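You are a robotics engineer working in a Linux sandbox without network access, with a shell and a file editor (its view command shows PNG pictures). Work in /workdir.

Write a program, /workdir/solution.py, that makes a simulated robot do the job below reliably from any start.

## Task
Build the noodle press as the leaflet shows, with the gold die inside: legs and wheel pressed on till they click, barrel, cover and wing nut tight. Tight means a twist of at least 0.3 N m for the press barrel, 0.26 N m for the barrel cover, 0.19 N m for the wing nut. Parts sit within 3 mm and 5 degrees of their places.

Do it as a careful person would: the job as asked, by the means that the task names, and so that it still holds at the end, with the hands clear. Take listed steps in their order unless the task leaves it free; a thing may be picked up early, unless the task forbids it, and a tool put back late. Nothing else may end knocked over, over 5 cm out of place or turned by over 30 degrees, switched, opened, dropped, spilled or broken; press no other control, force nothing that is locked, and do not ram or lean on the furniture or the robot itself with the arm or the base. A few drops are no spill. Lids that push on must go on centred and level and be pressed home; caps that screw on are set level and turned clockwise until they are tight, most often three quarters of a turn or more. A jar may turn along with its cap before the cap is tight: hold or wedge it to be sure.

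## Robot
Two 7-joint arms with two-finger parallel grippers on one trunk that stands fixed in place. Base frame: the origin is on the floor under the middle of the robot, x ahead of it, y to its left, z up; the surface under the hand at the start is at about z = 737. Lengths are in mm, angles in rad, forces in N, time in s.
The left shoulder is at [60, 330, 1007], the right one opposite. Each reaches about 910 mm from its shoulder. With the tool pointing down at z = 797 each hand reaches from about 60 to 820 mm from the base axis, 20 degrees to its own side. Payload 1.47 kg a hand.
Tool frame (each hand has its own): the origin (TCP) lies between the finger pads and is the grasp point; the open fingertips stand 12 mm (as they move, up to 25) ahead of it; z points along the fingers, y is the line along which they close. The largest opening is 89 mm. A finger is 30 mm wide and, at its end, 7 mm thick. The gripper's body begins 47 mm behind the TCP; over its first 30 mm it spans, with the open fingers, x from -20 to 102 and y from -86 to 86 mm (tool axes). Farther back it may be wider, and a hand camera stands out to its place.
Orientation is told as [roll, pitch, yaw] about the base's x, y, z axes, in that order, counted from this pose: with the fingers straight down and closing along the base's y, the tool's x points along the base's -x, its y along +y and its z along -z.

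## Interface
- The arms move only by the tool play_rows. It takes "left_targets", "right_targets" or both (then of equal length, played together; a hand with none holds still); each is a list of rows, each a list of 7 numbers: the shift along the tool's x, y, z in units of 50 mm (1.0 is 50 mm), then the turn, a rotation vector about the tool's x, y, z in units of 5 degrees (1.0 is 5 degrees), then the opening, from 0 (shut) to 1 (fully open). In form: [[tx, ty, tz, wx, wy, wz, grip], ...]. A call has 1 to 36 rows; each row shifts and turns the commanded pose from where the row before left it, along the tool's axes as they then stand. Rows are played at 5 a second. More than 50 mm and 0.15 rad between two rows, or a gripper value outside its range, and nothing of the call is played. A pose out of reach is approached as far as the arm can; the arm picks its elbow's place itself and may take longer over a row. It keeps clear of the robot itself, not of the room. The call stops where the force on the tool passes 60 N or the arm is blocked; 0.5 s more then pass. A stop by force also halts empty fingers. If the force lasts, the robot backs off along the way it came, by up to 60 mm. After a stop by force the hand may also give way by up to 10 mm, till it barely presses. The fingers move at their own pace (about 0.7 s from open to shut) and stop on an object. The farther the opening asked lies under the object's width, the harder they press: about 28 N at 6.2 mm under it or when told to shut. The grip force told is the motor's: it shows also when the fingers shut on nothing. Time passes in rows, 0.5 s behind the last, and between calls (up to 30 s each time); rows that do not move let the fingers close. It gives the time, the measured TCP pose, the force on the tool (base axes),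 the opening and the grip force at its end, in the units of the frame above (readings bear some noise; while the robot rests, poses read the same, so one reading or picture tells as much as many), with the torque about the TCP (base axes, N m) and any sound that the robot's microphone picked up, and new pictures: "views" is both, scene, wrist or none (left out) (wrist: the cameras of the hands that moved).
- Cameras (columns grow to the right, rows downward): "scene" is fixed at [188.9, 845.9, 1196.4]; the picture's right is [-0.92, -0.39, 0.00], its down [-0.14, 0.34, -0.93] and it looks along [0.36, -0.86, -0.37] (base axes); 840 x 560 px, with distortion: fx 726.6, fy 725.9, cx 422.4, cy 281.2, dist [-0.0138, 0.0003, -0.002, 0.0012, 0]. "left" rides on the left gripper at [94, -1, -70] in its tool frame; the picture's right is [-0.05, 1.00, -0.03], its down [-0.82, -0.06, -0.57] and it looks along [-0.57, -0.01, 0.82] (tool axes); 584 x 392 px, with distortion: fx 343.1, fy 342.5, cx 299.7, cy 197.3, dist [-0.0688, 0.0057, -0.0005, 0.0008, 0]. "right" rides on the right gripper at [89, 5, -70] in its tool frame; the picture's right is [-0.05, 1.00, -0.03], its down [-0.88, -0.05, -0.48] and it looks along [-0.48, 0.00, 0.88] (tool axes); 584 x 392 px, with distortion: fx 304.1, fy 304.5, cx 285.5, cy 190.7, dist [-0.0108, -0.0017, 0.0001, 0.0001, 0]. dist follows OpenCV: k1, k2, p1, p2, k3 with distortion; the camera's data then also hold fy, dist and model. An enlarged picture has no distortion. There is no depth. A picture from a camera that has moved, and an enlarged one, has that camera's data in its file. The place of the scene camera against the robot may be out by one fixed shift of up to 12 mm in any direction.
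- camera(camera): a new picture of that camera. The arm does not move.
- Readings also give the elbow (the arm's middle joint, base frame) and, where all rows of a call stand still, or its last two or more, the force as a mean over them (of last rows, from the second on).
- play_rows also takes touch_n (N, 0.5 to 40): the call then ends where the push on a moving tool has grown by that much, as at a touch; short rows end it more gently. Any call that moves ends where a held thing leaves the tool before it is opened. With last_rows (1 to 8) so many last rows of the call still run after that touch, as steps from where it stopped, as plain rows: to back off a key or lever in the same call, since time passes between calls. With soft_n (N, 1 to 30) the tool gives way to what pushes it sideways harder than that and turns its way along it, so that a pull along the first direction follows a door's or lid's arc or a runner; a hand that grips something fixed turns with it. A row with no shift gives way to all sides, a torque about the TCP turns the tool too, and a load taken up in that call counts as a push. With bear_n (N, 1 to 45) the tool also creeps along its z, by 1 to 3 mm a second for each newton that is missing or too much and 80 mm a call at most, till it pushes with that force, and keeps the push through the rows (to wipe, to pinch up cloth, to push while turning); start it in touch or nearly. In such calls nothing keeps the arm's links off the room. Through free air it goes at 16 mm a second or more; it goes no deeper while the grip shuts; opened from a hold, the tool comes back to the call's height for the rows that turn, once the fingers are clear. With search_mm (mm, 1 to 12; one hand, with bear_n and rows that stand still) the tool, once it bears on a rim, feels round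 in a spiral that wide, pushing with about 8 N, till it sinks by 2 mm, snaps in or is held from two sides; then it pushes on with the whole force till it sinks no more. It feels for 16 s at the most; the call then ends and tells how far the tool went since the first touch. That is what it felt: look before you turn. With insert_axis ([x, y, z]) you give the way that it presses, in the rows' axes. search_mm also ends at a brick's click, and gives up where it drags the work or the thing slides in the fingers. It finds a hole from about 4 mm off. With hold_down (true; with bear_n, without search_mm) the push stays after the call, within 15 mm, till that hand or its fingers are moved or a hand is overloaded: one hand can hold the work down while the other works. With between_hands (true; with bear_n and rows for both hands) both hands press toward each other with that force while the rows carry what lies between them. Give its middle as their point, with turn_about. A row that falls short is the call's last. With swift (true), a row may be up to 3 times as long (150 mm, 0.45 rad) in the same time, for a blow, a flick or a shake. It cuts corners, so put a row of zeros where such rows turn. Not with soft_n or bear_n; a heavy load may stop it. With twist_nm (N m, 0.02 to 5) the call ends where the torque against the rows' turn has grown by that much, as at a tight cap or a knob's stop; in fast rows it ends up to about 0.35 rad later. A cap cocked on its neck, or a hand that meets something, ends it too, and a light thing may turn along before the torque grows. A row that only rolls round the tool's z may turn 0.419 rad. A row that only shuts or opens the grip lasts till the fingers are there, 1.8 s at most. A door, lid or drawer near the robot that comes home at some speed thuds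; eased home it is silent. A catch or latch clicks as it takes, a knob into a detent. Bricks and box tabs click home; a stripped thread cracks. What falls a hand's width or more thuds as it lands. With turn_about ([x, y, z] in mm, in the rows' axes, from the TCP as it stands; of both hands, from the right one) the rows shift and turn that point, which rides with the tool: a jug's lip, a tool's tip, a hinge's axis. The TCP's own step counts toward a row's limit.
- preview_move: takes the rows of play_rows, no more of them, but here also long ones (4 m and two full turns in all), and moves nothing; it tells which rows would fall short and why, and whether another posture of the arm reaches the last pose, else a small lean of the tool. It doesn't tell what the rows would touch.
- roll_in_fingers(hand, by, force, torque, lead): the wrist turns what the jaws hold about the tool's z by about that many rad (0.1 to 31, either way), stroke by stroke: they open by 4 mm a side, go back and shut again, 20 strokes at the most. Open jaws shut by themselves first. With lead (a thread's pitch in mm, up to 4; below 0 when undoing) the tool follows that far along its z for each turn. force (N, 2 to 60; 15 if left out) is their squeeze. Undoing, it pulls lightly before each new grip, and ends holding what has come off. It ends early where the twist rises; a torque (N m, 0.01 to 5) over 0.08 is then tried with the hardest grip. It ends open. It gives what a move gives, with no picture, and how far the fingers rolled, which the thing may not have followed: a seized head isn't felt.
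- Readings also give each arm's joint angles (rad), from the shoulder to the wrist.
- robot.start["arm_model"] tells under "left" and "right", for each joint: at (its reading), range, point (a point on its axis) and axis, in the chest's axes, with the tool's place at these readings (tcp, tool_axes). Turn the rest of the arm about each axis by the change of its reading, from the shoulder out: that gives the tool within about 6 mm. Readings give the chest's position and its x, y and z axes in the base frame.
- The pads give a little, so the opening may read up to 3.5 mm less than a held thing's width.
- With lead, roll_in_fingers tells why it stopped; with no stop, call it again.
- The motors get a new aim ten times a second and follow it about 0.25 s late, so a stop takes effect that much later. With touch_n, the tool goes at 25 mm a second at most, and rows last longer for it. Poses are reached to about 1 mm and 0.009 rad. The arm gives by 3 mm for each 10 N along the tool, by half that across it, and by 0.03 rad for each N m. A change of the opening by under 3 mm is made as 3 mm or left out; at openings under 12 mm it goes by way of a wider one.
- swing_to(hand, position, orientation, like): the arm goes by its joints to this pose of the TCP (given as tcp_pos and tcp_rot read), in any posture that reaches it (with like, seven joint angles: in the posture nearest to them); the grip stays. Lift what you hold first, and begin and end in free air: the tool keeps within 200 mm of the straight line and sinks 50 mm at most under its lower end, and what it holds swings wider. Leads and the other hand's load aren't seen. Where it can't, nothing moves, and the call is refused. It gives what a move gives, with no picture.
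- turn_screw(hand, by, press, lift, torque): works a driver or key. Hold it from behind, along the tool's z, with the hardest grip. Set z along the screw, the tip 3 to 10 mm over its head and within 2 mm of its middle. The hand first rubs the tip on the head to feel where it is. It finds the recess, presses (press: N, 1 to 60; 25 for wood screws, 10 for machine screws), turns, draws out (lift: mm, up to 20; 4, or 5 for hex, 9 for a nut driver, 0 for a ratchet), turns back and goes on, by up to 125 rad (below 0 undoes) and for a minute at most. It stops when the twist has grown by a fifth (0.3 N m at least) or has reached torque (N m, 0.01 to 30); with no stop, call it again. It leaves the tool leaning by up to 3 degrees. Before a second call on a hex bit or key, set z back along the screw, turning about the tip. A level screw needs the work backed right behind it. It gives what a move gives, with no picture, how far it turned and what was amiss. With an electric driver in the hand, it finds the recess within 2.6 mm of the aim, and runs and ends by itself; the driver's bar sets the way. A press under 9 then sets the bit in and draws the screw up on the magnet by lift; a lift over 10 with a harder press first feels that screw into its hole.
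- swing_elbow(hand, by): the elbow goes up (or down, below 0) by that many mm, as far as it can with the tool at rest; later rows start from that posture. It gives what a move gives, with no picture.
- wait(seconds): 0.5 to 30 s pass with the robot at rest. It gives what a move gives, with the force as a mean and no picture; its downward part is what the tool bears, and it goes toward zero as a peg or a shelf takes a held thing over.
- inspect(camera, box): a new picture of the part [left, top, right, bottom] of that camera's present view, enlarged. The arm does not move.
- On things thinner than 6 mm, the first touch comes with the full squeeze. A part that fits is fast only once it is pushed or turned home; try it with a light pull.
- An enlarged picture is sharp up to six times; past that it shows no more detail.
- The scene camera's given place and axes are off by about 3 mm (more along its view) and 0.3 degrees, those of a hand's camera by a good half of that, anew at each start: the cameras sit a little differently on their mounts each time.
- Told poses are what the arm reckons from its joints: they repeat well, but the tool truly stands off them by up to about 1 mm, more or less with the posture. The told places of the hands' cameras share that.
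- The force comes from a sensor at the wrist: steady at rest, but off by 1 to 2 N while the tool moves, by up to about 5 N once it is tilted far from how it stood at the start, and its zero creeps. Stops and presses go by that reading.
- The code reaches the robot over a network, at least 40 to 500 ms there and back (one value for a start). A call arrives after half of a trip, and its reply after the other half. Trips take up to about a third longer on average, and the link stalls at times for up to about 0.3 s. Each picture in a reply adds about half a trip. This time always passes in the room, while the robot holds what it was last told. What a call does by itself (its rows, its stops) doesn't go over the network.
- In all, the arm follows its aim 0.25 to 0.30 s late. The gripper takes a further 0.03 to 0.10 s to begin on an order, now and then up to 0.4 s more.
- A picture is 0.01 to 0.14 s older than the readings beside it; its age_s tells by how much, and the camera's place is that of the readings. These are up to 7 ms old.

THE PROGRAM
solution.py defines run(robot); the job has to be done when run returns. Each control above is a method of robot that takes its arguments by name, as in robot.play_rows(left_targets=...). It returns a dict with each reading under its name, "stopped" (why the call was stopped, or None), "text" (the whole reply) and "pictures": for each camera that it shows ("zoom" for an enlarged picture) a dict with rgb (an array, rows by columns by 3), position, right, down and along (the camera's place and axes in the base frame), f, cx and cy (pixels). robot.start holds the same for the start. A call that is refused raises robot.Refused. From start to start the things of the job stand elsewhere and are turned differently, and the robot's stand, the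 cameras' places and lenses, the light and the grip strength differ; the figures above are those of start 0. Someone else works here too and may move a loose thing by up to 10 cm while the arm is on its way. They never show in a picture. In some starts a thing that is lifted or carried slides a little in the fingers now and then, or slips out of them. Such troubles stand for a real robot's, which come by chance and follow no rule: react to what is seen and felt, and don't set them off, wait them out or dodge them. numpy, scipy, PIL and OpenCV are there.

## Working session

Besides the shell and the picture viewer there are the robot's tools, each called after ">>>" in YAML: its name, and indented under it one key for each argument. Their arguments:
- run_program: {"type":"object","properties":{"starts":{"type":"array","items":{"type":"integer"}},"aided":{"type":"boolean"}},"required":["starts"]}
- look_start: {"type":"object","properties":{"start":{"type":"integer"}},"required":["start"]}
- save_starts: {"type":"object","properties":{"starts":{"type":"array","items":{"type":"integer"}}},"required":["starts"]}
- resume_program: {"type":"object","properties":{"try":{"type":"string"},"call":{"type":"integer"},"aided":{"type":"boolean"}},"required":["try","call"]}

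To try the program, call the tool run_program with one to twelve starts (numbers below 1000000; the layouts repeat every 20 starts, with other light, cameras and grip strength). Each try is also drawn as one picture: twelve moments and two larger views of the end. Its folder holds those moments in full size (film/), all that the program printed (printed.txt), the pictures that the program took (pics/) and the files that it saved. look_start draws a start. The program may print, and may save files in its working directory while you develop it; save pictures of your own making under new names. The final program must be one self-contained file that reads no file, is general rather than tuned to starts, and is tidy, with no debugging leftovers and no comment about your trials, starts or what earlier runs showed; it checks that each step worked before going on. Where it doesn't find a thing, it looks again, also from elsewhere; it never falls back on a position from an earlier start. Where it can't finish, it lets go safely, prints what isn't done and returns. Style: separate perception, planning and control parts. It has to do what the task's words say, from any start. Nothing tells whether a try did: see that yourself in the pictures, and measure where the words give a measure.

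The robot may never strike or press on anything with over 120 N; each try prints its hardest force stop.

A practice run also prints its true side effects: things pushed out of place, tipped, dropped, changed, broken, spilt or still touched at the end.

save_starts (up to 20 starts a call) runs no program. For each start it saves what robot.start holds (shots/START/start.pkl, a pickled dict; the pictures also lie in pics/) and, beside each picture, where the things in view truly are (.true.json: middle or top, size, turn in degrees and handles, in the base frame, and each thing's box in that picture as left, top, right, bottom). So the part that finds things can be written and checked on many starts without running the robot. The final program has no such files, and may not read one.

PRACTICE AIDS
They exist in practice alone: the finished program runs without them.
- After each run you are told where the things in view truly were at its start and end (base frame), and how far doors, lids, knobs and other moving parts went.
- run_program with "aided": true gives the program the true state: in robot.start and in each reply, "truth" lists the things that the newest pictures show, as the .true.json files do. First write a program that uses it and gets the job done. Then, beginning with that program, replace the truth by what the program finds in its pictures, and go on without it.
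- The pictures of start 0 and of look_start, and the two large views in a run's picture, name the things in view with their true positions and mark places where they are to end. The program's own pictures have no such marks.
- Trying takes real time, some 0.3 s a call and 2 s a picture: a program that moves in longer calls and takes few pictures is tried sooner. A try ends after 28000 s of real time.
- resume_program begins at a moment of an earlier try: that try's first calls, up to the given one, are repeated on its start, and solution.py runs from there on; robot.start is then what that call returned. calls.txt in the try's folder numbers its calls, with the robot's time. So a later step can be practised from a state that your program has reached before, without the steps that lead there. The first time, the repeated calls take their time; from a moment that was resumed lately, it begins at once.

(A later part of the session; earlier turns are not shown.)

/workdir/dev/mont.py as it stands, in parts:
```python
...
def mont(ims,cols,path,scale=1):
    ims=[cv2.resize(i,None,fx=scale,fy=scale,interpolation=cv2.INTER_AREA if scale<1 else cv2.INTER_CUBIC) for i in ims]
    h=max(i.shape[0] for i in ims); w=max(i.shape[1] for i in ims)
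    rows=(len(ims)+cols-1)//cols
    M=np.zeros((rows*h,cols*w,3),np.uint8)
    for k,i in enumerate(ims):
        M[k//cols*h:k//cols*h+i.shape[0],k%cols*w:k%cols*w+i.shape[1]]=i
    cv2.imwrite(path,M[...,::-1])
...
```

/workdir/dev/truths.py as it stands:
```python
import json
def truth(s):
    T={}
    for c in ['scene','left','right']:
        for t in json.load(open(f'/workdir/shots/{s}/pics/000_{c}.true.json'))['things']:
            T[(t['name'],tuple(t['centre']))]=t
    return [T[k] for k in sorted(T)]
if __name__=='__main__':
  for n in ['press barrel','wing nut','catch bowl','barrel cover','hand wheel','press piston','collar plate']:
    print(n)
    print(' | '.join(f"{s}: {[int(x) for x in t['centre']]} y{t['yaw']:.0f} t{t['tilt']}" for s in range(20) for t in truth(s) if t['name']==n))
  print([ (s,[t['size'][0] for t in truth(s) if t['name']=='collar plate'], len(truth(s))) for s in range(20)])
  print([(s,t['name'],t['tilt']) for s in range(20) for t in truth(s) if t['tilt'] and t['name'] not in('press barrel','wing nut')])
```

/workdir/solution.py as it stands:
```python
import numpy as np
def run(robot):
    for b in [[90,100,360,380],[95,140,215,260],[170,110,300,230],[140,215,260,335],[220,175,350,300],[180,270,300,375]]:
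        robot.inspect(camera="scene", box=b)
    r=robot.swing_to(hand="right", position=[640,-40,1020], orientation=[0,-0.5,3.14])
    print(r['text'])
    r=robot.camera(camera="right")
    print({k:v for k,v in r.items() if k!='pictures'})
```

>>> run_program:
  starts: [0]
  aided: true

```text
start 0: the program crashed; ended at 2 s after 7 calls; force stops 0; side effects: none; picture: runs/003_start0/film.png
truly, at the start (base frame, mm): catch bowl middle [678.0, 380.0, 764.0], turned 148.0 degrees; collar plate middle [603.0, 194.0, 768.0], turned 96.0 degrees; gold noodle die middle [485.0, -203.0, 760.0], turned -86.0 degrees; sealing ring middle [533.0, 336.0, 758.0], turned -86.0 degrees; press piston middle [679.0, -228.0, 809.0], turned 114.0 degrees; washer middle [572.0, -220.0, 756.0], turned -105.0 degrees; white noodle die middle [480.0, -131.0, 760.0], turned -86.0 degrees; black noodle die middle [496.0, -266.0, 760.0], turned 10.0 degrees; press leg middle [452.0, 264.0, 788.0], turned 88.0 degrees; press leg middle [455.0, 216.0, 788.0], turned 6.0 degrees; press leg middle [436.0, 184.0, 785.0], turned -170.0 degrees; press leg middle [440.0, 113.0, 785.0], turned -177.0 degrees; press barrel middle [421.0, -18.0, 771.0], turned 121.0 degrees; barrel cover middle [666.0, -298.0, 759.0], turned -122.0 degrees; hand wheel middle [584.0, -289.0, 757.0], turned 132.0 degrees; wing nut middle [547.0, -167.0, 754.0], turned -171.0 degrees
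truly, at the end (base frame, mm): catch bowl middle [678.0, 380.0, 764.0], turned 148.0 degrees; collar plate middle [603.0, 194.0, 768.0], turned 96.0 degrees; gold noodle die middle [485.0, -203.0, 760.0], turned -86.0 degrees; sealing ring middle [533.0, 336.0, 758.0], turned -86.0 degrees; press piston middle [679.0, -228.0, 809.0], turned 114.0 degrees; washer middle [572.0, -220.0, 756.0], turned -105.0 degrees; white noodle die middle [480.0, -131.0, 760.0], turned -86.0 degrees; black noodle die middle [496.0, -266.0, 760.0], turned 10.0 degrees; press leg middle [452.0, 264.0, 788.0], turned 88.0 degrees; press leg middle [455.0, 216.0, 788.0], turned 6.0 degrees; press leg middle [436.0, 184.0, 785.0], turned -170.0 degrees; press leg middle [440.0, 113.0, 785.0], turned -177.0 degrees; press barrel middle [421.0, -18.0, 771.0], turned 121.0 degrees; barrel cover middle [666.0, -298.0, 759.0], turned -122.0 degrees; hand wheel middle [584.0, -289.0, 757.0], turned 132.0 degrees; wing nut middle [547.0, -167.0, 754.0], turned -171.0 degrees
Traceback (most recent call last):
  File "solution.py", line 5, in run
    r=robot.swing_to(hand="right", position=[640,-40,1020], orientation=[0,-0.5,3.14])
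Refused: it found no way there; nothing moved
```

```bash
cd /workdir; ls -R runs/003_start0; cat runs/003_start0/calls.txt; cat runs/003_start0/pics/001*.json; python3 -c "
import cv2,glob
for f in sorted(glob.glob('runs/003_start0/pics/*.png')): print(f,cv2.imread(f).shape)"
```

```text
runs/003_start0:
calls.txt
film
film.png
pics
printed.txt
solution.py

runs/003_start0/film:
00_0s.png
01_0s.png
02_0s.png
03_0s.png
04_0s.png
05_0s.png
06_2s.png
07_2s.png
08_2s.png
09_2s.png
10_2s.png
11_2s.png

runs/003_start0/pics:
000_left.json
000_left.png
000_right.json
000_right.png
000_scene.json
000_scene.png
001_zoom.json
001_zoom.png
002_zoom.json
002_zoom.png
003_zoom.json
003_zoom.png
004_zoom.json
004_zoom.png
005_zoom.json
005_zoom.png
006_zoom.json
006_zoom.png
1 0.1 s inspect
2 0.4 s inspect
3 0.6 s inspect
4 0.9 s inspect
5 1.1 s inspect
6 1.4 s inspect
{"position": [188.9, 845.9, 1196.4], "right": [-0.9215, -0.3885, 0.0], "down": [-0.1421, 0.337, -0.9307], "along": [0.3616, -0.8576, -0.3657], "f": 1456.7, "cx": 817.5, "cy": 364.2, "age_s": 0.114}runs/003_start0/pics/000_left.png (392, 584, 3)
runs/003_start0/pics/000_right.png (392, 584, 3)
runs/003_start0/pics/000_scene.png (560, 840, 3)
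runs/003_start0/pics/001_zoom.png (564, 840, 3)
runs/003_start0/pics/002_zoom.png (564, 840, 3)
runs/003_start0/pics/003_zoom.png (564, 840, 3)
runs/003_start0/pics/004_zoom.png (564, 840, 3)
runs/003_start0/pics/005_zoom.png (564, 840, 3)
runs/003_start0/pics/006_zoom.png (564, 840, 3)
```

```bash
cd /workdir; cat > dev/m.py <<'E'
import sys,glob,cv2
sys.path.insert(0,'/workdir/dev')
from mont import mont
cols=int(sys.argv[1]); scale=float(sys.argv[2]); fs=[]
for g in sys.argv[3:]: fs+=sorted(glob.glob(g))
import os
mont([cv2.putText(cv2.imread(f)[...,::-1].copy(),'/'.join(f.split('/')[-3::2]),(5,18),0,0.6,(255,255,0),2) for f in fs],cols,'/workdir/pics/m.png',scale)
E
python3 dev/m.py 2 1 'runs/003_start0/pics/00[1-6]_zoom.png'
```

```text
(no output)
```

View /workdir/pics/m.png

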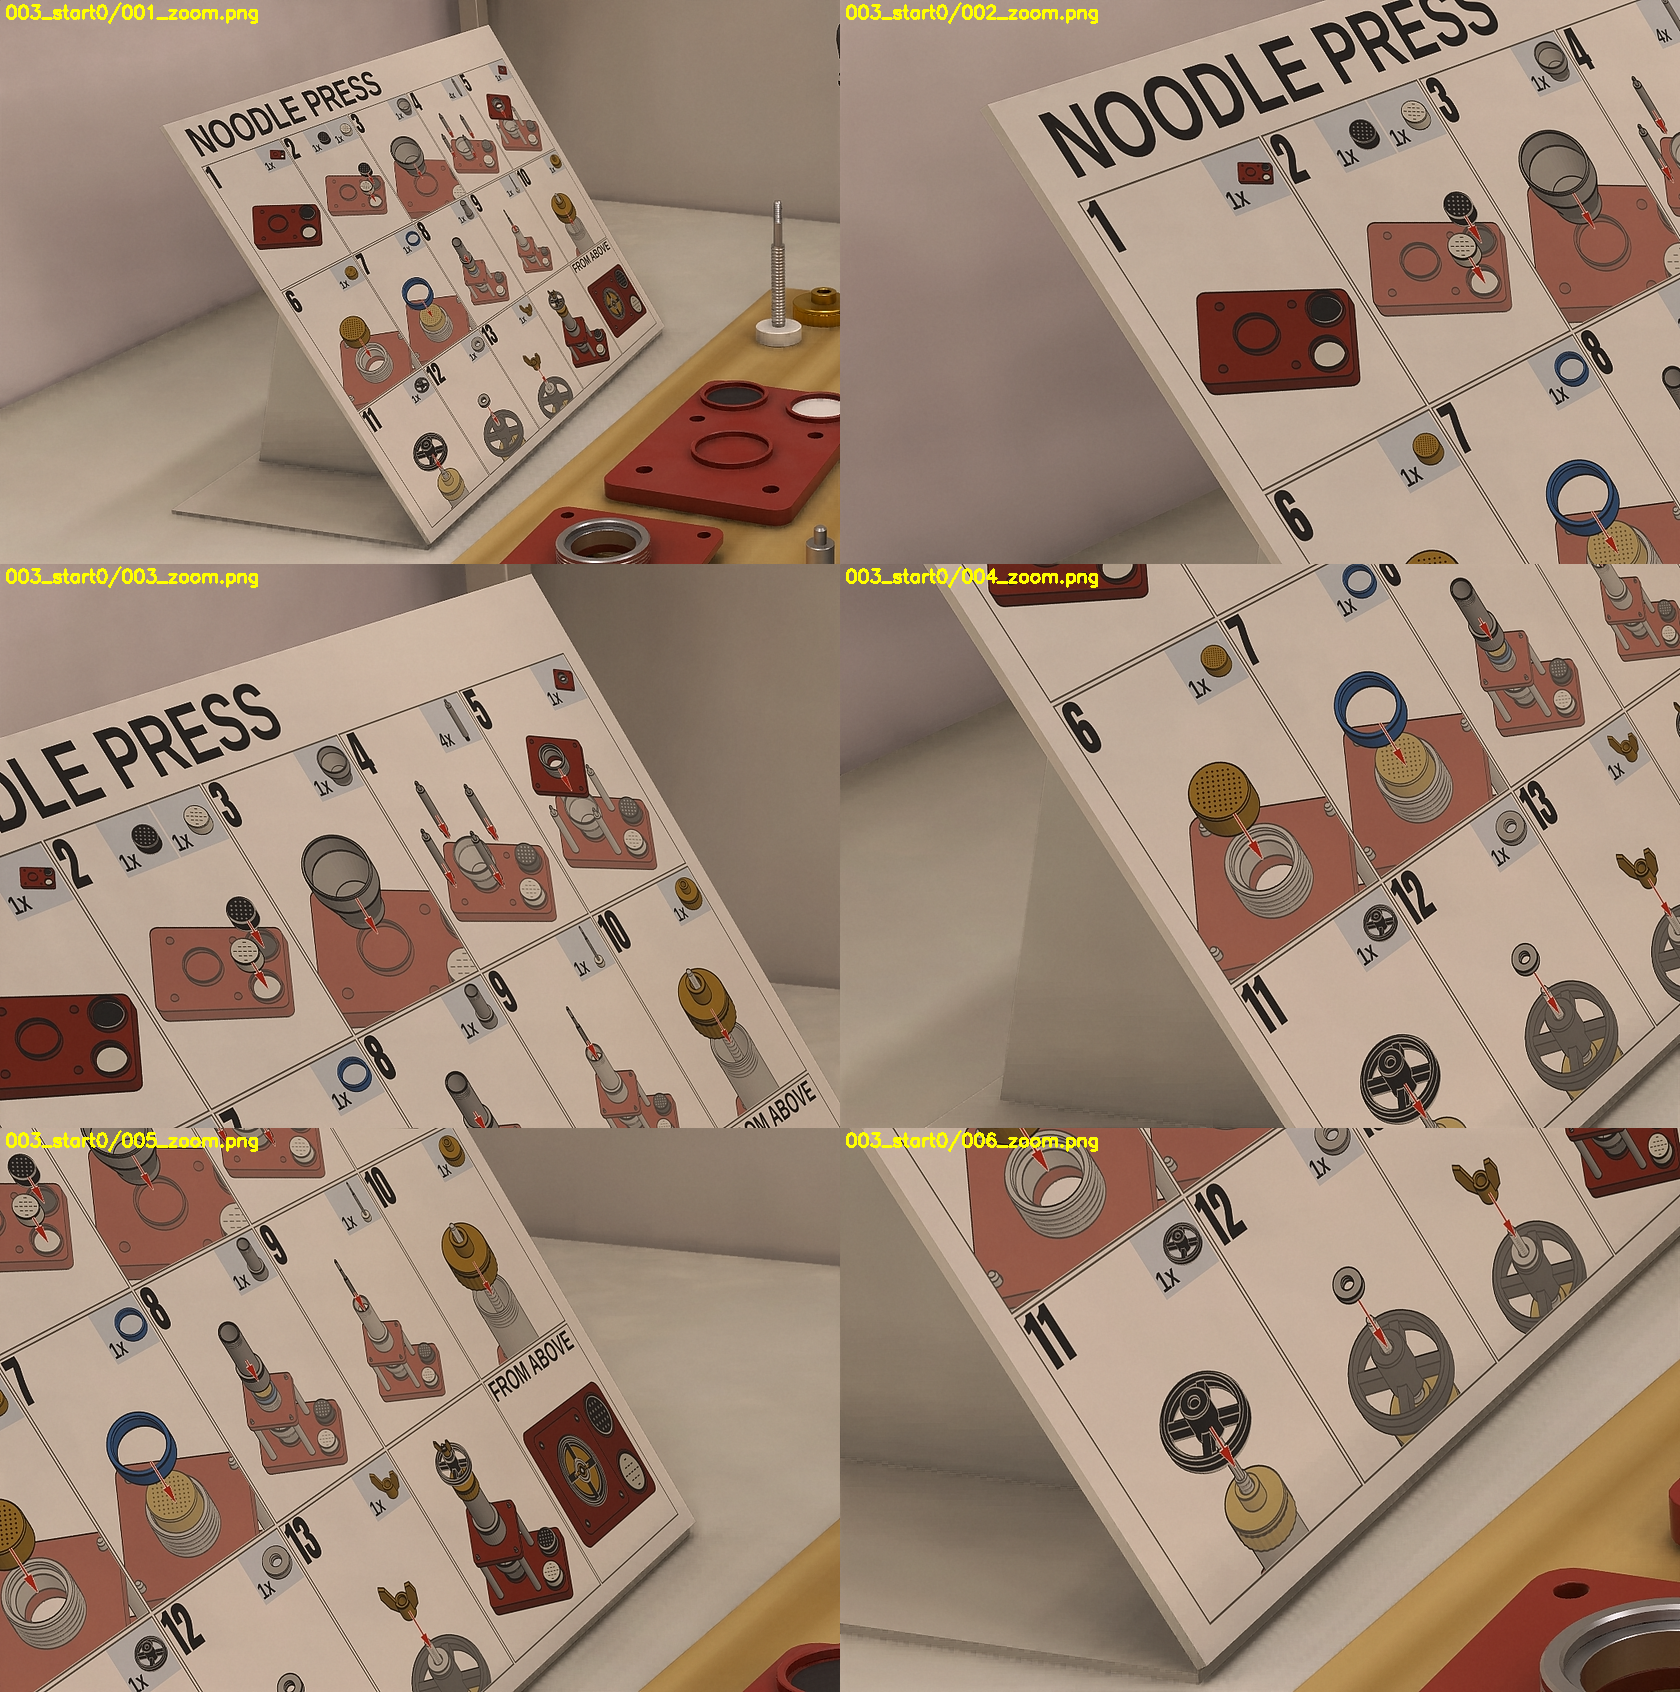

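>>> save_starts:
  starts: [20,21,22,23,24,25,26,27,28,29,30,31,32,33,34,35,36,37,38,39]

```text
shots/20: start.pkl, pics/000_scene.true.json, pics/000_right.true.json, pics/000_left.true.json
shots/21: start.pkl, pics/000_scene.true.json, pics/000_right.true.json, pics/000_left.true.json
shots/22: start.pkl, pics/000_scene.true.json, pics/000_right.true.json, pics/000_left.true.json
shots/23: start.pkl, pics/000_scene.true.json, pics/000_right.true.json, pics/000_left.true.json
shots/24: start.pkl, pics/000_scene.true.json, pics/000_right.true.json, pics/000_left.true.json
shots/25: start.pkl, pics/000_scene.true.json, pics/000_right.true.json, pics/000_left.true.json
shots/26: start.pkl, pics/000_scene.true.json, pics/000_right.true.json, pics/000_left.true.json
shots/27: start.pkl, pics/000_scene.true.json, pics/000_right.true.json, pics/000_left.true.json
shots/28: start.pkl, pics/000_scene.true.json, pics/000_right.true.json, pics/000_left.true.json
shots/29: start.pkl, pics/000_scene.true.json, pics/000_right.true.json, pics/000_left.true.json
shots/30: start.pkl, pics/000_scene.true.json, pics/000_right.true.json, pics/000_left.true.json
shots/31: start.pkl, pics/000_scene.true.json, pics/000_right.true.json, pics/000_left.true.json
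shots/32: start.pkl, pics/000_scene.true.json, pics/000_right.true.json, pics/000_left.true.json
shots/33: start.pkl, pics/000_scene.true.json, pics/000_right.true.json, pics/000_left.true.json
shots/34: start.pkl, pics/000_scene.true.json, pics/000_right.true.json, pics/000_left.true.json
shots/35: start.pkl, pics/000_scene.true.json, pics/000_right.true.json, pics/000_left.true.json
shots/36: start.pkl, pics/000_scene.true.json, pics/000_right.true.json, pics/000_left.true.json
shots/37: start.pkl, pics/000_scene.true.json, pics/000_right.true.json, pics/000_left.true.json
shots/38: start.pkl, pics/000_scene.true.json, pics/000_right.true.json, pics/000_left.true.json
shots/39: start.pkl, pics/000_scene.true.json, pics/000_right.true.json, pics/000_left.true.json
```

```bash
cd /workdir; cat > /tmp/a.py <<'E'
import sys; sys.path.insert(0,'dev')
from truths import truth
for n in ['press barrel','wing nut','catch bowl','collar plate','gold noodle die']:
    print(n)
    print(' | '.join(f"{s}: {[int(x) for x in t['centre']]} y{t['yaw']:.0f} t{t['tilt']}" for s in range(20,40) for t in truth(s) if t['name']==n))
print([ (s,[t['size'][0] for t in truth(s) if t['name']=='collar plate'], len(truth(s))) for s in range(20,40)])
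print([(s,t['name'],t['tilt']) for s in range(20,40) for t in truth(s) if t['tilt'] and t['name'] not in('press barrel','wing nut')])
E
python3 /tmp/a.py
```

```text
press barrel
20: [421, -19, 771] y122 t106 | 21: [626, -400, 781] y-124 t0 | 22: [551, -252, 802] y-10 t0 | 23: [638, -299, 802] y82 t0 | 24: [483, -53, 770] y-1 t97 | 25: [730, -173, 787] y-132 t0 | 26: [631, -314, 799] y-15 t0 | 27: [624, -177, 792] y-15 t0 | 28: [652, -290, 784] y-56 t0 | 29: [573, -368, 785] y130 t0 | 30: [726, -248, 788] y120 t0 | 31: [611, -229, 770] y168 t97 | 32: [671, -303, 789] y174 t97 | 33: [533, -259, 784] y69 t97 | 34: [678, -119, 768] y166 t97 | 35: [580, -306, 797] y-85 t0 | 36: [636, -348, 780] y-95 t97 | 37: [359, -38, 766] y39 t90 | 38: [521, -190, 774] y-164 t97 | 39: [687, -279, 772] y-2 t97
wing nut
20: [547, -168, 754] y-171 t90 | 21: [557, -365, 748] y14 t90 | 22: [447, -245, 766] y15 t90 | 23: [417, -121, 767] y171 t90 | 24: [399, -183, 737] y-47 t119 | 25: [465, -18, 742] y-2 t91 | 26: [576, -299, 766] y-68 t90 | 27: [391, 35, 757] y-80 t90 | 28: [591, -272, 750] y129 t90 | 29: [393, -261, 749] y65 t90 | 30: [517, -49, 753] y98 t90 | 31: [356, -102, 739] y-163 t90 | 32: [421, -197, 767] y97 t90 | 33: [329, -165, 762] y-74 t90 | 34: [563, -149, 748] y27 t90 | 35: [362, -268, 755] y87 t69 | 36: [430, -242, 758] y176 t90 | 37: [633, -64, 749] y-108 t90 | 38: [458, -164, 758] y-92 t0 | 39: [444, -120, 750] y15 t90
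catch bowl
20: [678, 380, 764] y148 t0 | 21: [744, 137, 752] y135 t13 | 22: [658, 296, 776] y-119 t0 | 23: [559, -432, 777] y-101 t0 | 24: [701, 236, 758] y-118 t0 | 25: [499, 404, 761] y-124 t0 | 26: [743, 222, 771] y-80 t15 | 27: [572, 352, 767] y168 t0 | 28: [688, 291, 755] y180 t13 | 29: [404, 149, 759] y139 t0 | 30: [751, 284, 763] y-5 t0 | 31: [643, 331, 754] y107 t14 | 32: [683, 196, 777] y-164 t0 | 33: [548, 267, 772] y-79 t0 | 34: [590, 365, 757] y53 t0 | 35: [584, 221, 772] y-63 t0 | 36: [526, -520, 768] y-83 t0 | 37: [622, 323, 759] y84 t0 | 38: [351, 322, 762] y-10 t0 | 39: [730, 255, 760] y-75 t0
collar plate
20: [603, 194, 768] y96 t0 | 21: [607, -33, 761] y-131 t0 | 22: [568, 144, 780] y-3 t0 | 23: [619, 58, 781] y-125 t0 | 24: [636, 101, 762] y-155 t0 | 25: [660, 244, 765] y43 t0 | 26: [610, 21, 779] y-70 t0 | 27: [526, 208, 771] y102 t0 | 28: [578, 82, 763] y-18 t0 | 29: [567, 13, 763] y179 t0 | 30: [717, 133, 767] y-76 t0 | 31: [555, 154, 762] y12 t0 | 32: [619, 51, 781] y121 t0 | 33: [491, 120, 776] y177 t0 | 34: [576, 238, 761] y26 t0 | 35: [553, 94, 776] y-159 t0 | 36: [611, 56, 772] y137 t0 | 37: [554, 211, 763] y-49 t0 | 38: [535, 169, 766] y-63 t0 | 39: [652, 96, 764] y73 t0
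gold noodle die
20: [485, -203, 760] y-86 t0 | 21: [445, -400, 753] y-94 t0 | 22: [369, -250, 772] y169 t0 | 23: [475, -342, 773] y-86 t0 | 24: [457, -301, 754] y-95 t0 | 25: [532, -186, 757] y-87 t0 | 26: [454, -345, 771] y-94 t0 | 27: [427, -216, 763] y-83 t0 | 28: [482, -315, 756] y-85 t0 | 29: [408, -401, 755] y-12 t0 | 30: [562, -282, 759] y-87 t0 | 31: [447, -280, 755] y-84 t0 | 32: [468, -356, 773] y-87 t0 | 33: [380, -291, 768] y-87 t0 | 34: [475, -163, 753] y-84 t0 | 35: [415, -331, 768] y-88 t0 | 36: [445, -375, 764] y-90 t0 | 37: [404, -216, 755] y-88 t0 | 38: [378, -204, 758] y-103 t0 | 39: [483, -303, 756] y-76 t0
[(20, [115.0], 16), (21, [112.0], 16), (22, [118.0], 16), (23, [117.0], 16), (24, [117.0], 16), (25, [117.0], 16), (26, [111.0], 16), (27, [117.0], 16), (28, [111.0], 16), (29, [120.0], 16), (30, [118.0], 16), (31, [113.0], 16), (32, [118.0], 16), (33, [115.0], 16), (34, [112.0], 16), (35, [117.0], 16), (36, [119.0], 16), (37, [117.0], 16), (38, [112.0], 16), (39, [116.0], 16)]
[(21, 'barrel cover', 12), (21, 'catch bowl', 13), (26, 'catch bowl', 15), (28, 'catch bowl', 13), (31, 'catch bowl', 14), (34, 'barrel cover', 15)]
```

```bash
cd /workdir; cat > dev/base.py <<'E'
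import numpy as np, cv2, pickle, time
from scipy.spatial.transform import Rotation as Rot
DOWN=np.diag([-1.,1,-1])
def rz(a): return Rot.from_rotvec([0,0,a]).as_matrix()
def ry(a): return Rot.from_rotvec([0,a,0]).as_matrix()
def rx(a): return Rot.from_rotvec([a,0,0]).as_matrix()
def project(p,P):
    d=np.atleast_2d(P)-p['position']; z=d@p['along']; x=d@p['right']/z; y=d@p['down']/z
    if 'dist' in p:
        k1,k2,p1,p2,k3=p['dist']; r=x*x+y*y; g=1+k1*r+k2*r*r
        x,y=x*g+2*p1*x*y+p2*(r+2*x*x),y*g+p1*(r+2*y*y)+2*p2*x*y
    return np.c_[p['f']*x+p['cx'],p.get('fy',p['f'])*y+p['cy']]
class Rig:
    def __init__(s,robot):
        s.robot=robot; s.r=dict(robot.start); s.grip={'left':1.,'right':1.}; s.log=[]
        s.mount={}
        for h in ('left','right'):
            p=robot.start['pictures'].get(h) if robot.start.get('pictures') else None
            if p is None: p=s.call('camera',camera=h)['pictures'][h]
            t,R=s.pose(h)
            s.mount[h]=dict(p,position=R.T@(p['position']-t),**{k:R.T@p[k] for k in('right','down','along')})
    def call(s,name,**k):
        r=getattr(s.robot,name)(**k); s.r.update(r); return r
    def pose(s,h): return np.array(s.r[h+'_tcp_pos']),Rot.from_euler('xyz',s.r[h+'_tcp_rot']).as_matrix()@DOWN
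    def rows(s,h,pos,R,grip=None,step=45,turn=.14):
        p0,R0=s.pose(h); g=s.grip[h] if grip is None else grip; s.grip[h]=g
        w=Rot.from_matrix(R0.T@R).as_rotvec(); d=np.array(pos)-p0
        n=int(max(1,np.ceil(np.linalg.norm(d)/step),np.ceil(np.linalg.norm(w)/turn)))
        return [[*((R0@Rot.from_rotvec(w*i/n).as_matrix()).T@d/n/50).tolist(),*(w/n/np.radians(5)).tolist(),g] for i in range(n)]
    def go(s,h,pos,R,grip=None,step=45,turn=.14,show=True,**k):
        rows=s.rows(h,pos,R,grip,step,turn)
        for i in range(0,len(rows),36):
            r=s.call('play_rows',**{h+'_targets':rows[i:i+36]},**k)
        p,Q=s.pose(h)
        if show: print('go',h,np.round(pos,1),'err',np.round(p-pos,1),np.round(Rot.from_matrix(Q@R.T).as_rotvec(),3),r['stopped'],r['clock'],r[h+'_contact_force'],r[h+'_joint angles'],r[h+'_grip_width'])
        return r
    def cam(s,h):
        t,R=s.pose(h); m=s.mount[h]
        return dict(m,position=t+R@m['position'],**{k:R@m[k] for k in('right','down','along')})
    def zoom(s,h,P,rad,tag=''):
        c=s.cam(h) if h!='scene' else s.scene; u=project(c,P)[0]; q=rad*c['f']/((np.array(P)-c['position'])@c['along'])
        H,W=c['rgb'].shape[:2]
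        b=[int(max(0,u[0]-q)),int(max(0,u[1]-q)),int(min(W,u[0]+q)),int(min(H,u[1]+q))]
        r=s.call('inspect',camera=h,box=b); p=r['pictures']['zoom']
        s.log.append((tag,h,p,s.pose(h) if h!='scene' else None)); return p
    def aim(s,h,P,dist,R,up=0.25):
        m=s.mount[h]; d=m['along']-up*m['down']; d/=np.linalg.norm(d)
        return np.array(P)-R@(m['position']+d*dist)
E
cat dev/base.py - > solution.py <<'E'
def run(robot):
    g=Rig(robot)
    T={}
    for t in robot.start['truth']: T.setdefault(t['name'],t)
    t0=time.time()
    r=g.call('camera',camera='left'); print({k:v for k,v in r.items() if k not in('pictures','truth')},time.time()-t0)
    for h,names,c in [('right',['barrel cover','press piston','hand wheel','washer','wing nut','gold noodle die','black noodle die','white noodle die'],[580,-230,770])]:
      for pitch in (0.3,-0.6):
        R=ry(pitch)@DOWN
        r=g.go(h,g.aim(h,c,300,R),R)
        for n in names:
            t0=time.time(); g.zoom(h,T[n]['centre'],max(T[n]['size'])*.6,n); print(n,time.time()-t0)
    print(r['text'])
    g.go('right',[400,-300,1050],DOWN)
    for h,names,c in [('left',['collar plate','catch bowl','sealing ring','press leg'],[560,280,770])]:
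      for pitch in (0.3,-0.6):
        R=ry(pitch)@DOWN
        r=g.go(h,g.aim(h,c,330,R),R)
        for n in names:
            g.zoom(h,T[n]['centre'],max(T[n]['size'])*.6,n)
    R=rz(-0.9)@ry(-0.5)@DOWN
    g.go('left',g.aim('left',T['press barrel']['centre'],330,R),R); g.zoom('left',T['press barrel']['centre'],60)
    R=ry(0.3)@DOWN
    g.go('left',g.aim('left',[520,0,760],330,R),R); g.zoom('left',T['press barrel']['centre'],60); g.zoom('left',[590,0,760],80)
    r=robot.preview_move(left_targets=[[0,0,0,0,0,10,1]]*5+[[-4,0,0,0,0,0,1]]*3); print({k:v for k,v in r.items() if k not in('pictures','truth')})
E
```

```text
(no output)
```

>>> run_program:
  starts: [0]
  aided: true

```text
start 0: the program ran to its end; ended at 25 s after 36 calls; force stops 0; side effects: none; picture: runs/005_start0/film.png
truly, at the start (base frame, mm): catch bowl middle [678.0, 380.0, 764.0], turned 148.0 degrees; collar plate middle [603.0, 194.0, 768.0], turned 96.0 degrees; gold noodle die middle [485.0, -203.0, 760.0], turned -86.0 degrees; sealing ring middle [533.0, 336.0, 758.0], turned -86.0 degrees; press piston middle [679.0, -228.0, 809.0], turned 114.0 degrees; washer middle [572.0, -220.0, 756.0], turned -105.0 degrees; white noodle die middle [480.0, -131.0, 760.0], turned -86.0 degrees; black noodle die middle [496.0, -266.0, 760.0], turned 10.0 degrees; press leg middle [452.0, 264.0, 788.0], turned 88.0 degrees; press leg middle [455.0, 216.0, 788.0], turned 6.0 degrees; press leg middle [436.0, 184.0, 785.0], turned -170.0 degrees; press leg middle [440.0, 113.0, 785.0], turned -177.0 degrees; press barrel middle [421.0, -18.0, 771.0], turned 121.0 degrees; barrel cover middle [666.0, -298.0, 759.0], turned -122.0 degrees; hand wheel middle [584.0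, -289.0, 757.0], turned 132.0 degrees; wing nut middle [547.0, -167.0, 754.0], turned -171.0 degrees
truly, at the end (base frame, mm): catch bowl middle [678.0, 380.0, 764.0], turned 148.0 degrees; collar plate middle [603.0, 194.0, 768.0], turned 96.0 degrees; gold noodle die middle [485.0, -203.0, 760.0], turned -86.0 degrees; sealing ring middle [533.0, 336.0, 758.0], turned -86.0 degrees; press piston middle [679.0, -228.0, 809.0], turned 114.0 degrees; washer middle [572.0, -220.0, 756.0], turned -105.0 degrees; white noodle die middle [480.0, -131.0, 760.0], turned -86.0 degrees; black noodle die middle [496.0, -266.0, 760.0], turned 10.0 degrees; press leg middle [452.0, 264.0, 788.0], turned 88.0 degrees; press leg middle [455.0, 216.0, 788.0], turned 6.0 degrees; press leg middle [436.0, 184.0, 785.0], turned -170.0 degrees; press leg middle [440.0, 113.0, 785.0], turned -177.0 degrees; press barrel middle [421.0, -18.0, 771.0], turned 121.0 degrees; barrel cover middle [666.0, -298.0, 759.0], turned -122.0 degrees; hand wheel middle [584.0, -289.0, 757.0], turned 132.0 degrees; wing nut middle [547.0, -167.0, 754.0], turned -171.0 degrees
d noodle die 0.47638845443725586
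black noodle die 0.44707155227661133
white noodle die 0.44675540924072266
go right [ 466.5 -240.6  959.2] err [-0.7  1.4  0.8] [-0.006 -0.009 -0.002] None 6.7 [-0.2, -0.1, -0.7] [0.197, -0.492, 0.026, 2.77, -0.431, 0.295, -2.539] 88.8
barrel cover 0.7779028415679932
press piston 0.4715399742126465
hand wheel 0.45407795906066895
washer 0.441084623336792
wing nut 0.4508090019226074
gold noodle die 0.46268463134765625
black noodle die 0.4480717182159424
white noodle die 0.4313812255859375
clock: 6.7
left_tcp_pos: [402.9, 228.0, 1031.6]
left_tcp_rot: [0.0, 0.002, 0.0]
left_contact_force: [-0.2, -0.3, -0.1]
left_wrist_torque: [0.05, -0.03, 0.0]
left_grip_width: 88.8
left_grip_force: 0.0
left_joint angles: [1.218, -0.588, -0.73, 2.238, -0.386, 1.382, -2.485]
left_elbow: [47.9, 463.9, 1272.1]
right_tcp_pos: [465.8, -239.2, 960.0]
right_tcp_rot: [-0.007, -0.609, 0.002]
right_contact_force: [-0.2, -0.1, -0.7]
right_wrist_torque: [0.03, -0.08, 0.0]
right_grip_width: 88.8
right_grip_force: 0.1
right_joint angles: [0.197, -0.492, 0.026, 2.77, -0.431, 0.295, -2.539]
right_elbow: [-31.0, -347.2, 1289.9]
right joints allow a turn about the tool's z of: [6.283, -1.047]
chest position: [-0.0, -0.1, 1007.1]
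chest axes: [[1.0, -0.0001, 0.0001], [0.0001, 1.0, 0.0], [-0.0001, 0.0, 1.0]]
go right [ 400 -300 1050] err [ 0.4 -0.1  0.3] [ 0.004  0.005 -0.   ] None 10.7 [0.1, 0.0, -0.1] [0.394, -0.48, -0.246, 2.241, -0.11, 1.375, -2.944] 88.8
go left [ 607.7  279.1 1005. ] err [-0.4 -0.7  0.3] [ 0.002  0.004 -0.001] None 13.8 [0.4, 0.1, -0.5] [0.082, 0.565, 0.0, 1.121, 0.024, 1.758, -3.058] 88.8
go left [405.6 279.1 953.4] err [ 1.2 -0.1 -0.9] [-0.003 -0.002  0.002] None 17.7 [-0.7, -0.5, 0.2] [0.188, -0.805, -0.04, 2.983, -0.307, 0.382, -2.737] 88.8
go left [336.2  87.4 968.9] err [-0.7 -0.  -0.7] [ 0.006 -0.001 -0.002] None 20.8 [-0.3, -0.1, 0.5] [1.318, -0.84, -0.661, 2.784, -0.67, 0.654, -2.875] 88.8
go left [ 5.677e+02 -9.000e-01  9.950e+02] err [ 0.7  1.  -0.2] [-0.003  0.002  0.003] None 24.1 [0.7, 0.0, -0.9] [0.737, 0.927, -0.668, 0.648, 0.635, 1.953, -2.761] 88.8
{'stopped': None, 'text': 'left hand would fall short: row 2, 3, 4, 5 (row 2: joint 7 at its end (1 is at the shoulder); short by 1.0 mm and 0.873 rad; another posture of the arm reaches the last pose)', 'left hand would fall short': 'row 2, 3, 4, 5 (row 2: joint 7 at its end (1 is at the shoulder); short by 1.0 mm and 0.873 rad; another posture of the arm reaches the last pose)'}
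```

```bash
cd /workdir; head -c 1500 runs/005_start0/printed.txt; ls runs/005_start0/pics | grep png | tr '\n' ' '; cat > dev/mc.py <<'E'
import sys,glob,cv2
sys.path.insert(0,'/workdir/dev')
from mont import mont
cols=int(sys.argv[1]); scale=float(sys.argv[2]); fs=[]
for g in sys.argv[3:]: fs+=sorted(glob.glob(g))
def crop(i):
    h,w=i.shape[:2]; return i[:,(w-h)//2:(w+h)//2].copy()
print(cv2.imread(fs[0]).shape)
mont([cv2.putText(crop(cv2.imread(f)[...,::-1]),f.split('/')[-1][:-4],(5,18),0,0.6,(255,255,0),2) for f in fs],cols,'/workdir/pics/m.png',scale)
E
python3 dev/mc.py 4 0.9 'runs/005_start0/pics/00*_zoom.png' 'runs/005_start0/pics/01[0-7]_zoom.png'
```

```text
{'stopped': None, 'text': 'taken', 'taken': ''} 0.5209038257598877
go right [ 657.7 -240.6  976.5] err [ 0.5 -0.5 -1.1] [0.004 0.002 0.003] None 2.4 [0.4, 0.1, -0.1] [0.199, 0.93, -0.208, 0.6, 0.194, 1.92, -3.058] 88.8
barrel cover 0.5629520416259766
press piston 0.5113863945007324
hand wheel 0.4758341312408447
washer 0.46363234519958496
wing nut 0.4586141109466553
gold noodle die 0.47638845443725586
black noodle die 0.44707155227661133
white noodle die 0.44675540924072266
go right [ 466.5 -240.6  959.2] err [-0.7  1.4  0.8] [-0.006 -0.009 -0.002] None 6.7 [-0.2, -0.1, -0.7] [0.197, -0.492, 0.026, 2.77, -0.431, 0.295, -2.539] 88.8
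barrel cover 0.7779028415679932
press piston 0.4715399742126465
hand wheel 0.45407795906066895
washer 0.441084623336792
wing nut 0.4508090019226074
gold noodle die 0.46268463134765625
black noodle die 0.4480717182159424
white noodle die 0.4313812255859375
clock: 6.7
left_tcp_pos: [402.9, 228.0, 1031.6]
left_tcp_rot: [0.0, 0.002, 0.0]
left_contact_force: [-0.2, -0.3, -0.1]
left_wrist_torque: [0.05, -0.03, 0.0]
left_grip_width: 88.8
left_grip_force: 0.0
left_joint angles: [1.218, -0.588, -0.73, 2.238, -0.386, 1.382, -2.485]
left_elbow: [47.9, 463.9, 1272.1]
right_tcp_pos: [465.8, -239.2, 960.0]
right_tcp_rot: [-0.007, -0.609, 0.002]
right_contact_force: [-0.2, -0.1, -0.7]
right_wrist_torque: [0.03, -0.08, 0.0]
right_grip_width: 88.8
right_grip_force: 0.1
right_joint angles: [0.197, -0.492, 0.026, 2.77, -0.431, 0.295, -2.539]
right_elbow: [-31.0, -347.000_left.png 000_right.png 000_scene.png 001_left.png 003_zoom.png 004_zoom.png 005_zoom.png 006_zoom.png 007_zoom.png 008_zoom.png 009_zoom.png 010_zoom.png 013_zoom.png 014_zoom.png 015_zoom.png 016_zoom.png 017_zoom.png 018_zoom.png 019_zoom.png 020_zoom.png 024_zoom.png 025_zoom.png 026_zoom.png 027_zoom.png 029_zoom.png 030_zoom.png 031_zoom.png 032_zoom.png 035_zoom.png 037_zoom.png 038_zoom.png (391, 584, 3)
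```

View /workdir/pics/m.png

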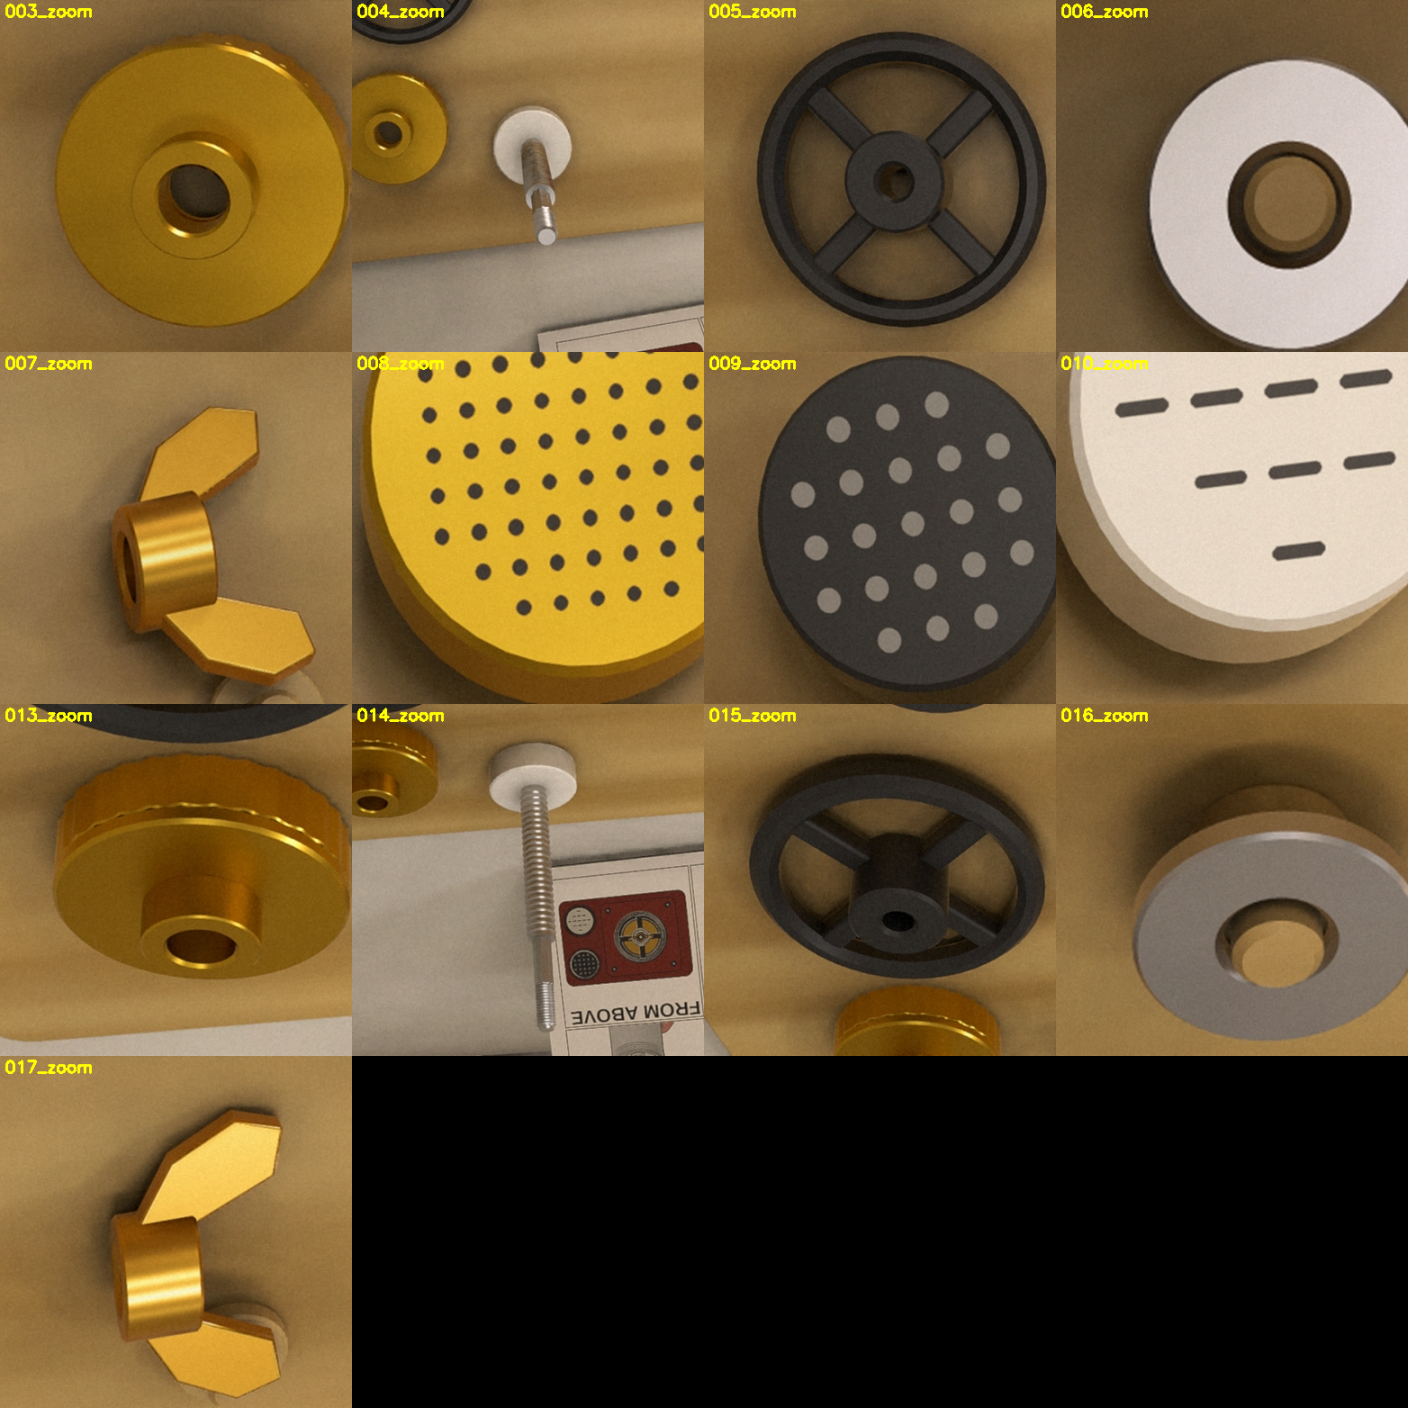

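```bash
cd /workdir; python3 dev/m.py 3 0.9 'runs/005_start0/pics/02[4-9]_zoom.png' 'runs/005_start0/pics/03*_zoom.png'
```

```text
(no output)
```

View /workdir/pics/m.png

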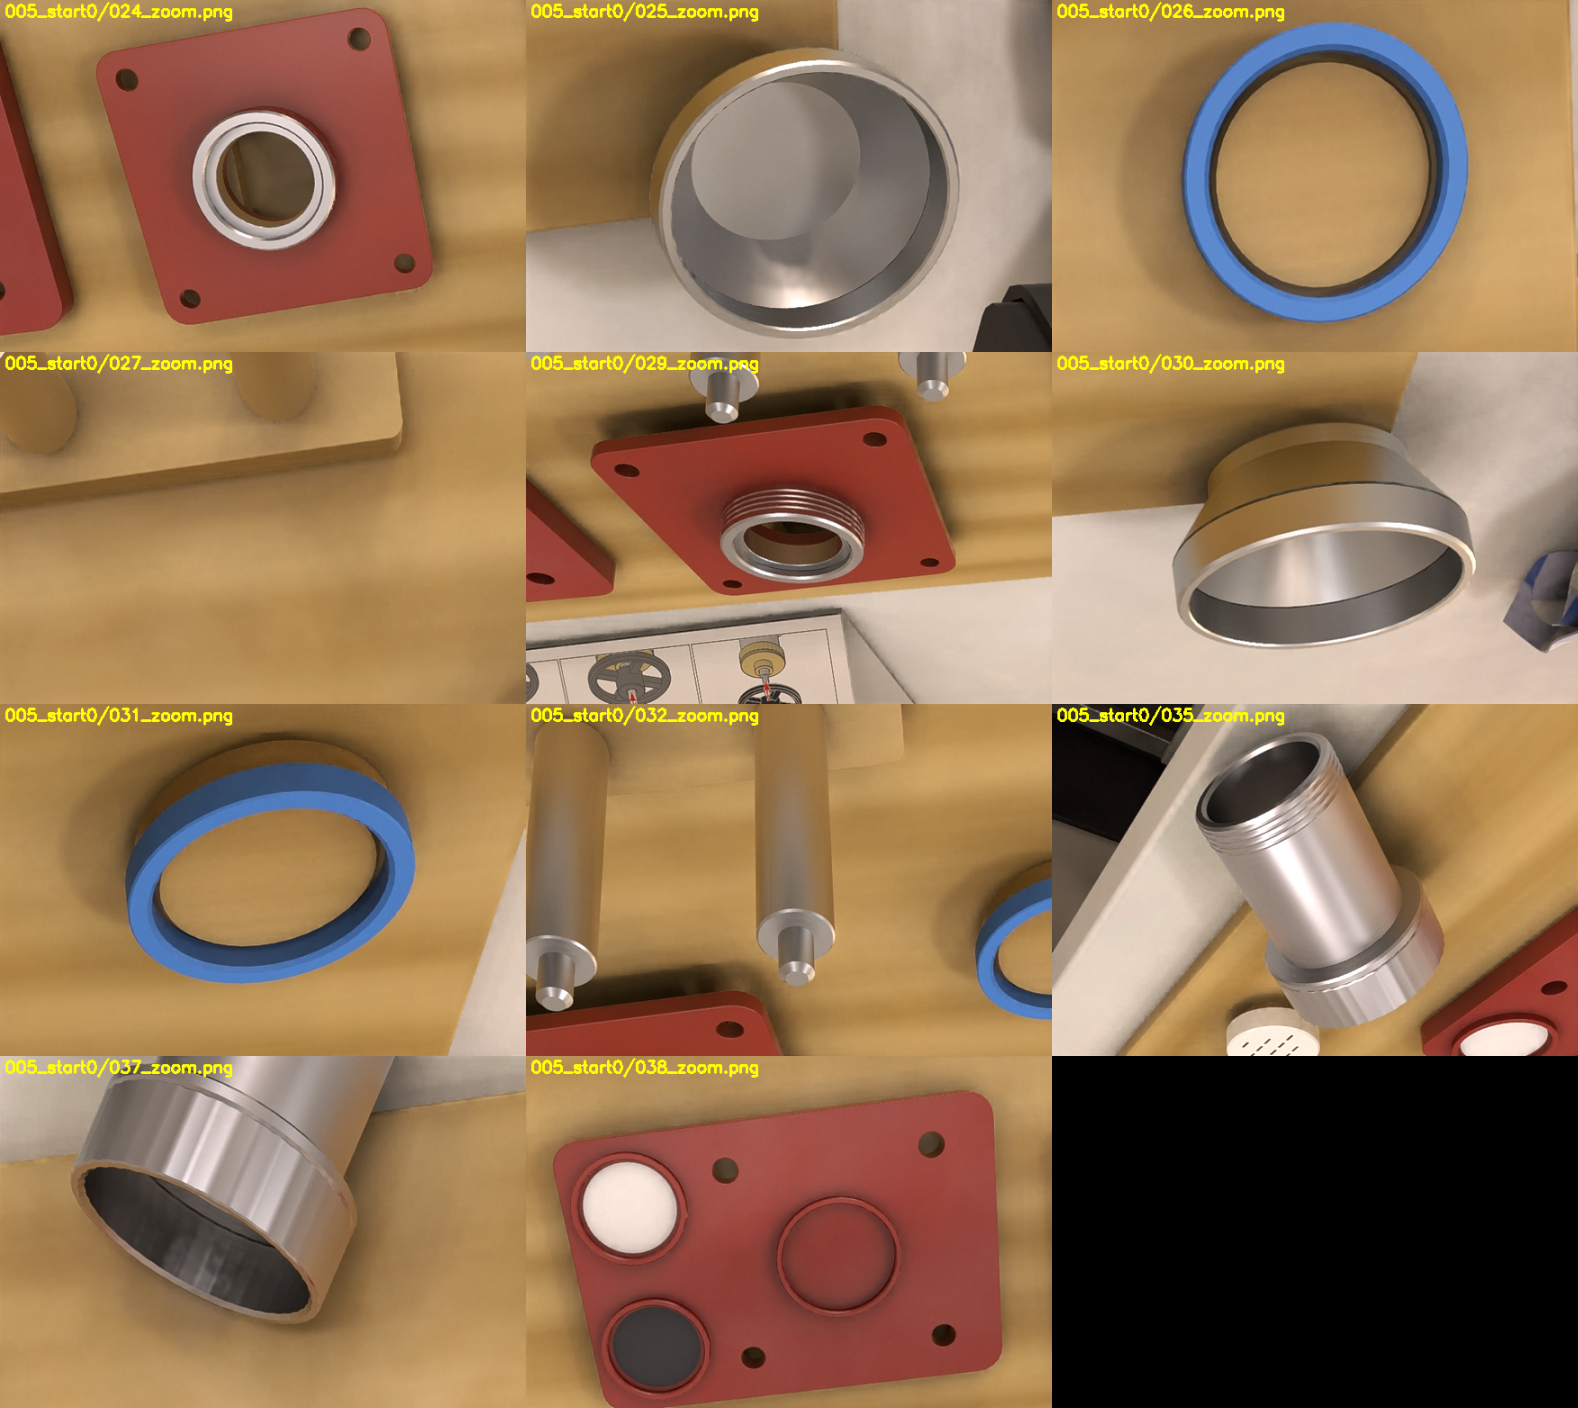

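```bash
cd /workdir; cat dev/base.py - > solution.py <<'E'
def run(robot):
    g=Rig(robot)
    h='right'; R=rz(-0.5)@DOWN; P=np.array([480,-150,950.])
    g.go(h,P,R)
    def show(tag):
        p,Q=g.pose(h); print(tag,np.round(p-P,1),np.round(Rot.from_matrix(Q@R.T).as_rotvec(),3),g.r['clock'],g.r[h+'_contact_force'],g.r[h+'_wrist_torque'])
    for i in range(2): g.call('wait',seconds=1); show('wait')
    for i in range(2): g.call('play_rows',right_targets=[[0,0,0,0,0,0,1]]); show('zero')
    for i in range(3): g.go(h,P,R)
    for i in range(4): g.call('play_rows',right_targets=[[0.3/50,0,0,0,0,0,1]]); show('x.3')
    for i in range(4): g.call('play_rows',right_targets=[[-0.3/50,0,0,0,0,0,1]]); show('-x.3')
    for i in range(4): g.call('play_rows',right_targets=[[0,0,0.1,0,0,0,1]]*2); show('z10')
    for i in range(4): g.call('play_rows',right_targets=[[0,0,-0.1,0,0,0,1]]*2,touch_n=3); show('-z10')
    g.go(h,P,DOWN); g.go(h,P,DOWN)
    RL=rz(np.pi/2)@ry(np.radians(105))@DOWN
    tgt=P+[0,0,40]
    pl=g.aim('left',tgt,330,RL,0.1)
    g.go('left',[450,200,1000],rz(np.pi/2)@DOWN)
    g.go('left',pl,RL)
    g.call('camera',camera='scene')
    g.zoom('left',P+[0,0,80],140,'side'); g.zoom('left',P+[0,0,10],45,'side')
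    g.go(h,P,DOWN,0); g.zoom('left',P+[0,0,10],45,'side0')
    R=rz(-np.pi/2)@DOWN
    g.go(h,P,R,1);g.go(h,P,R,1)
    for o in (1,.75,.5,.25,0):
        g.go(h,P,R,o,views='wrist'); g.log.append(('own',h,g.r['pictures'][h],g.pose(h))); g.zoom('left',P+[0,0,40],80,'front%.2f'%o)
    pickle.dump(g.log,open('log.pkl','wb'))
E
```

```text
(no output)
```

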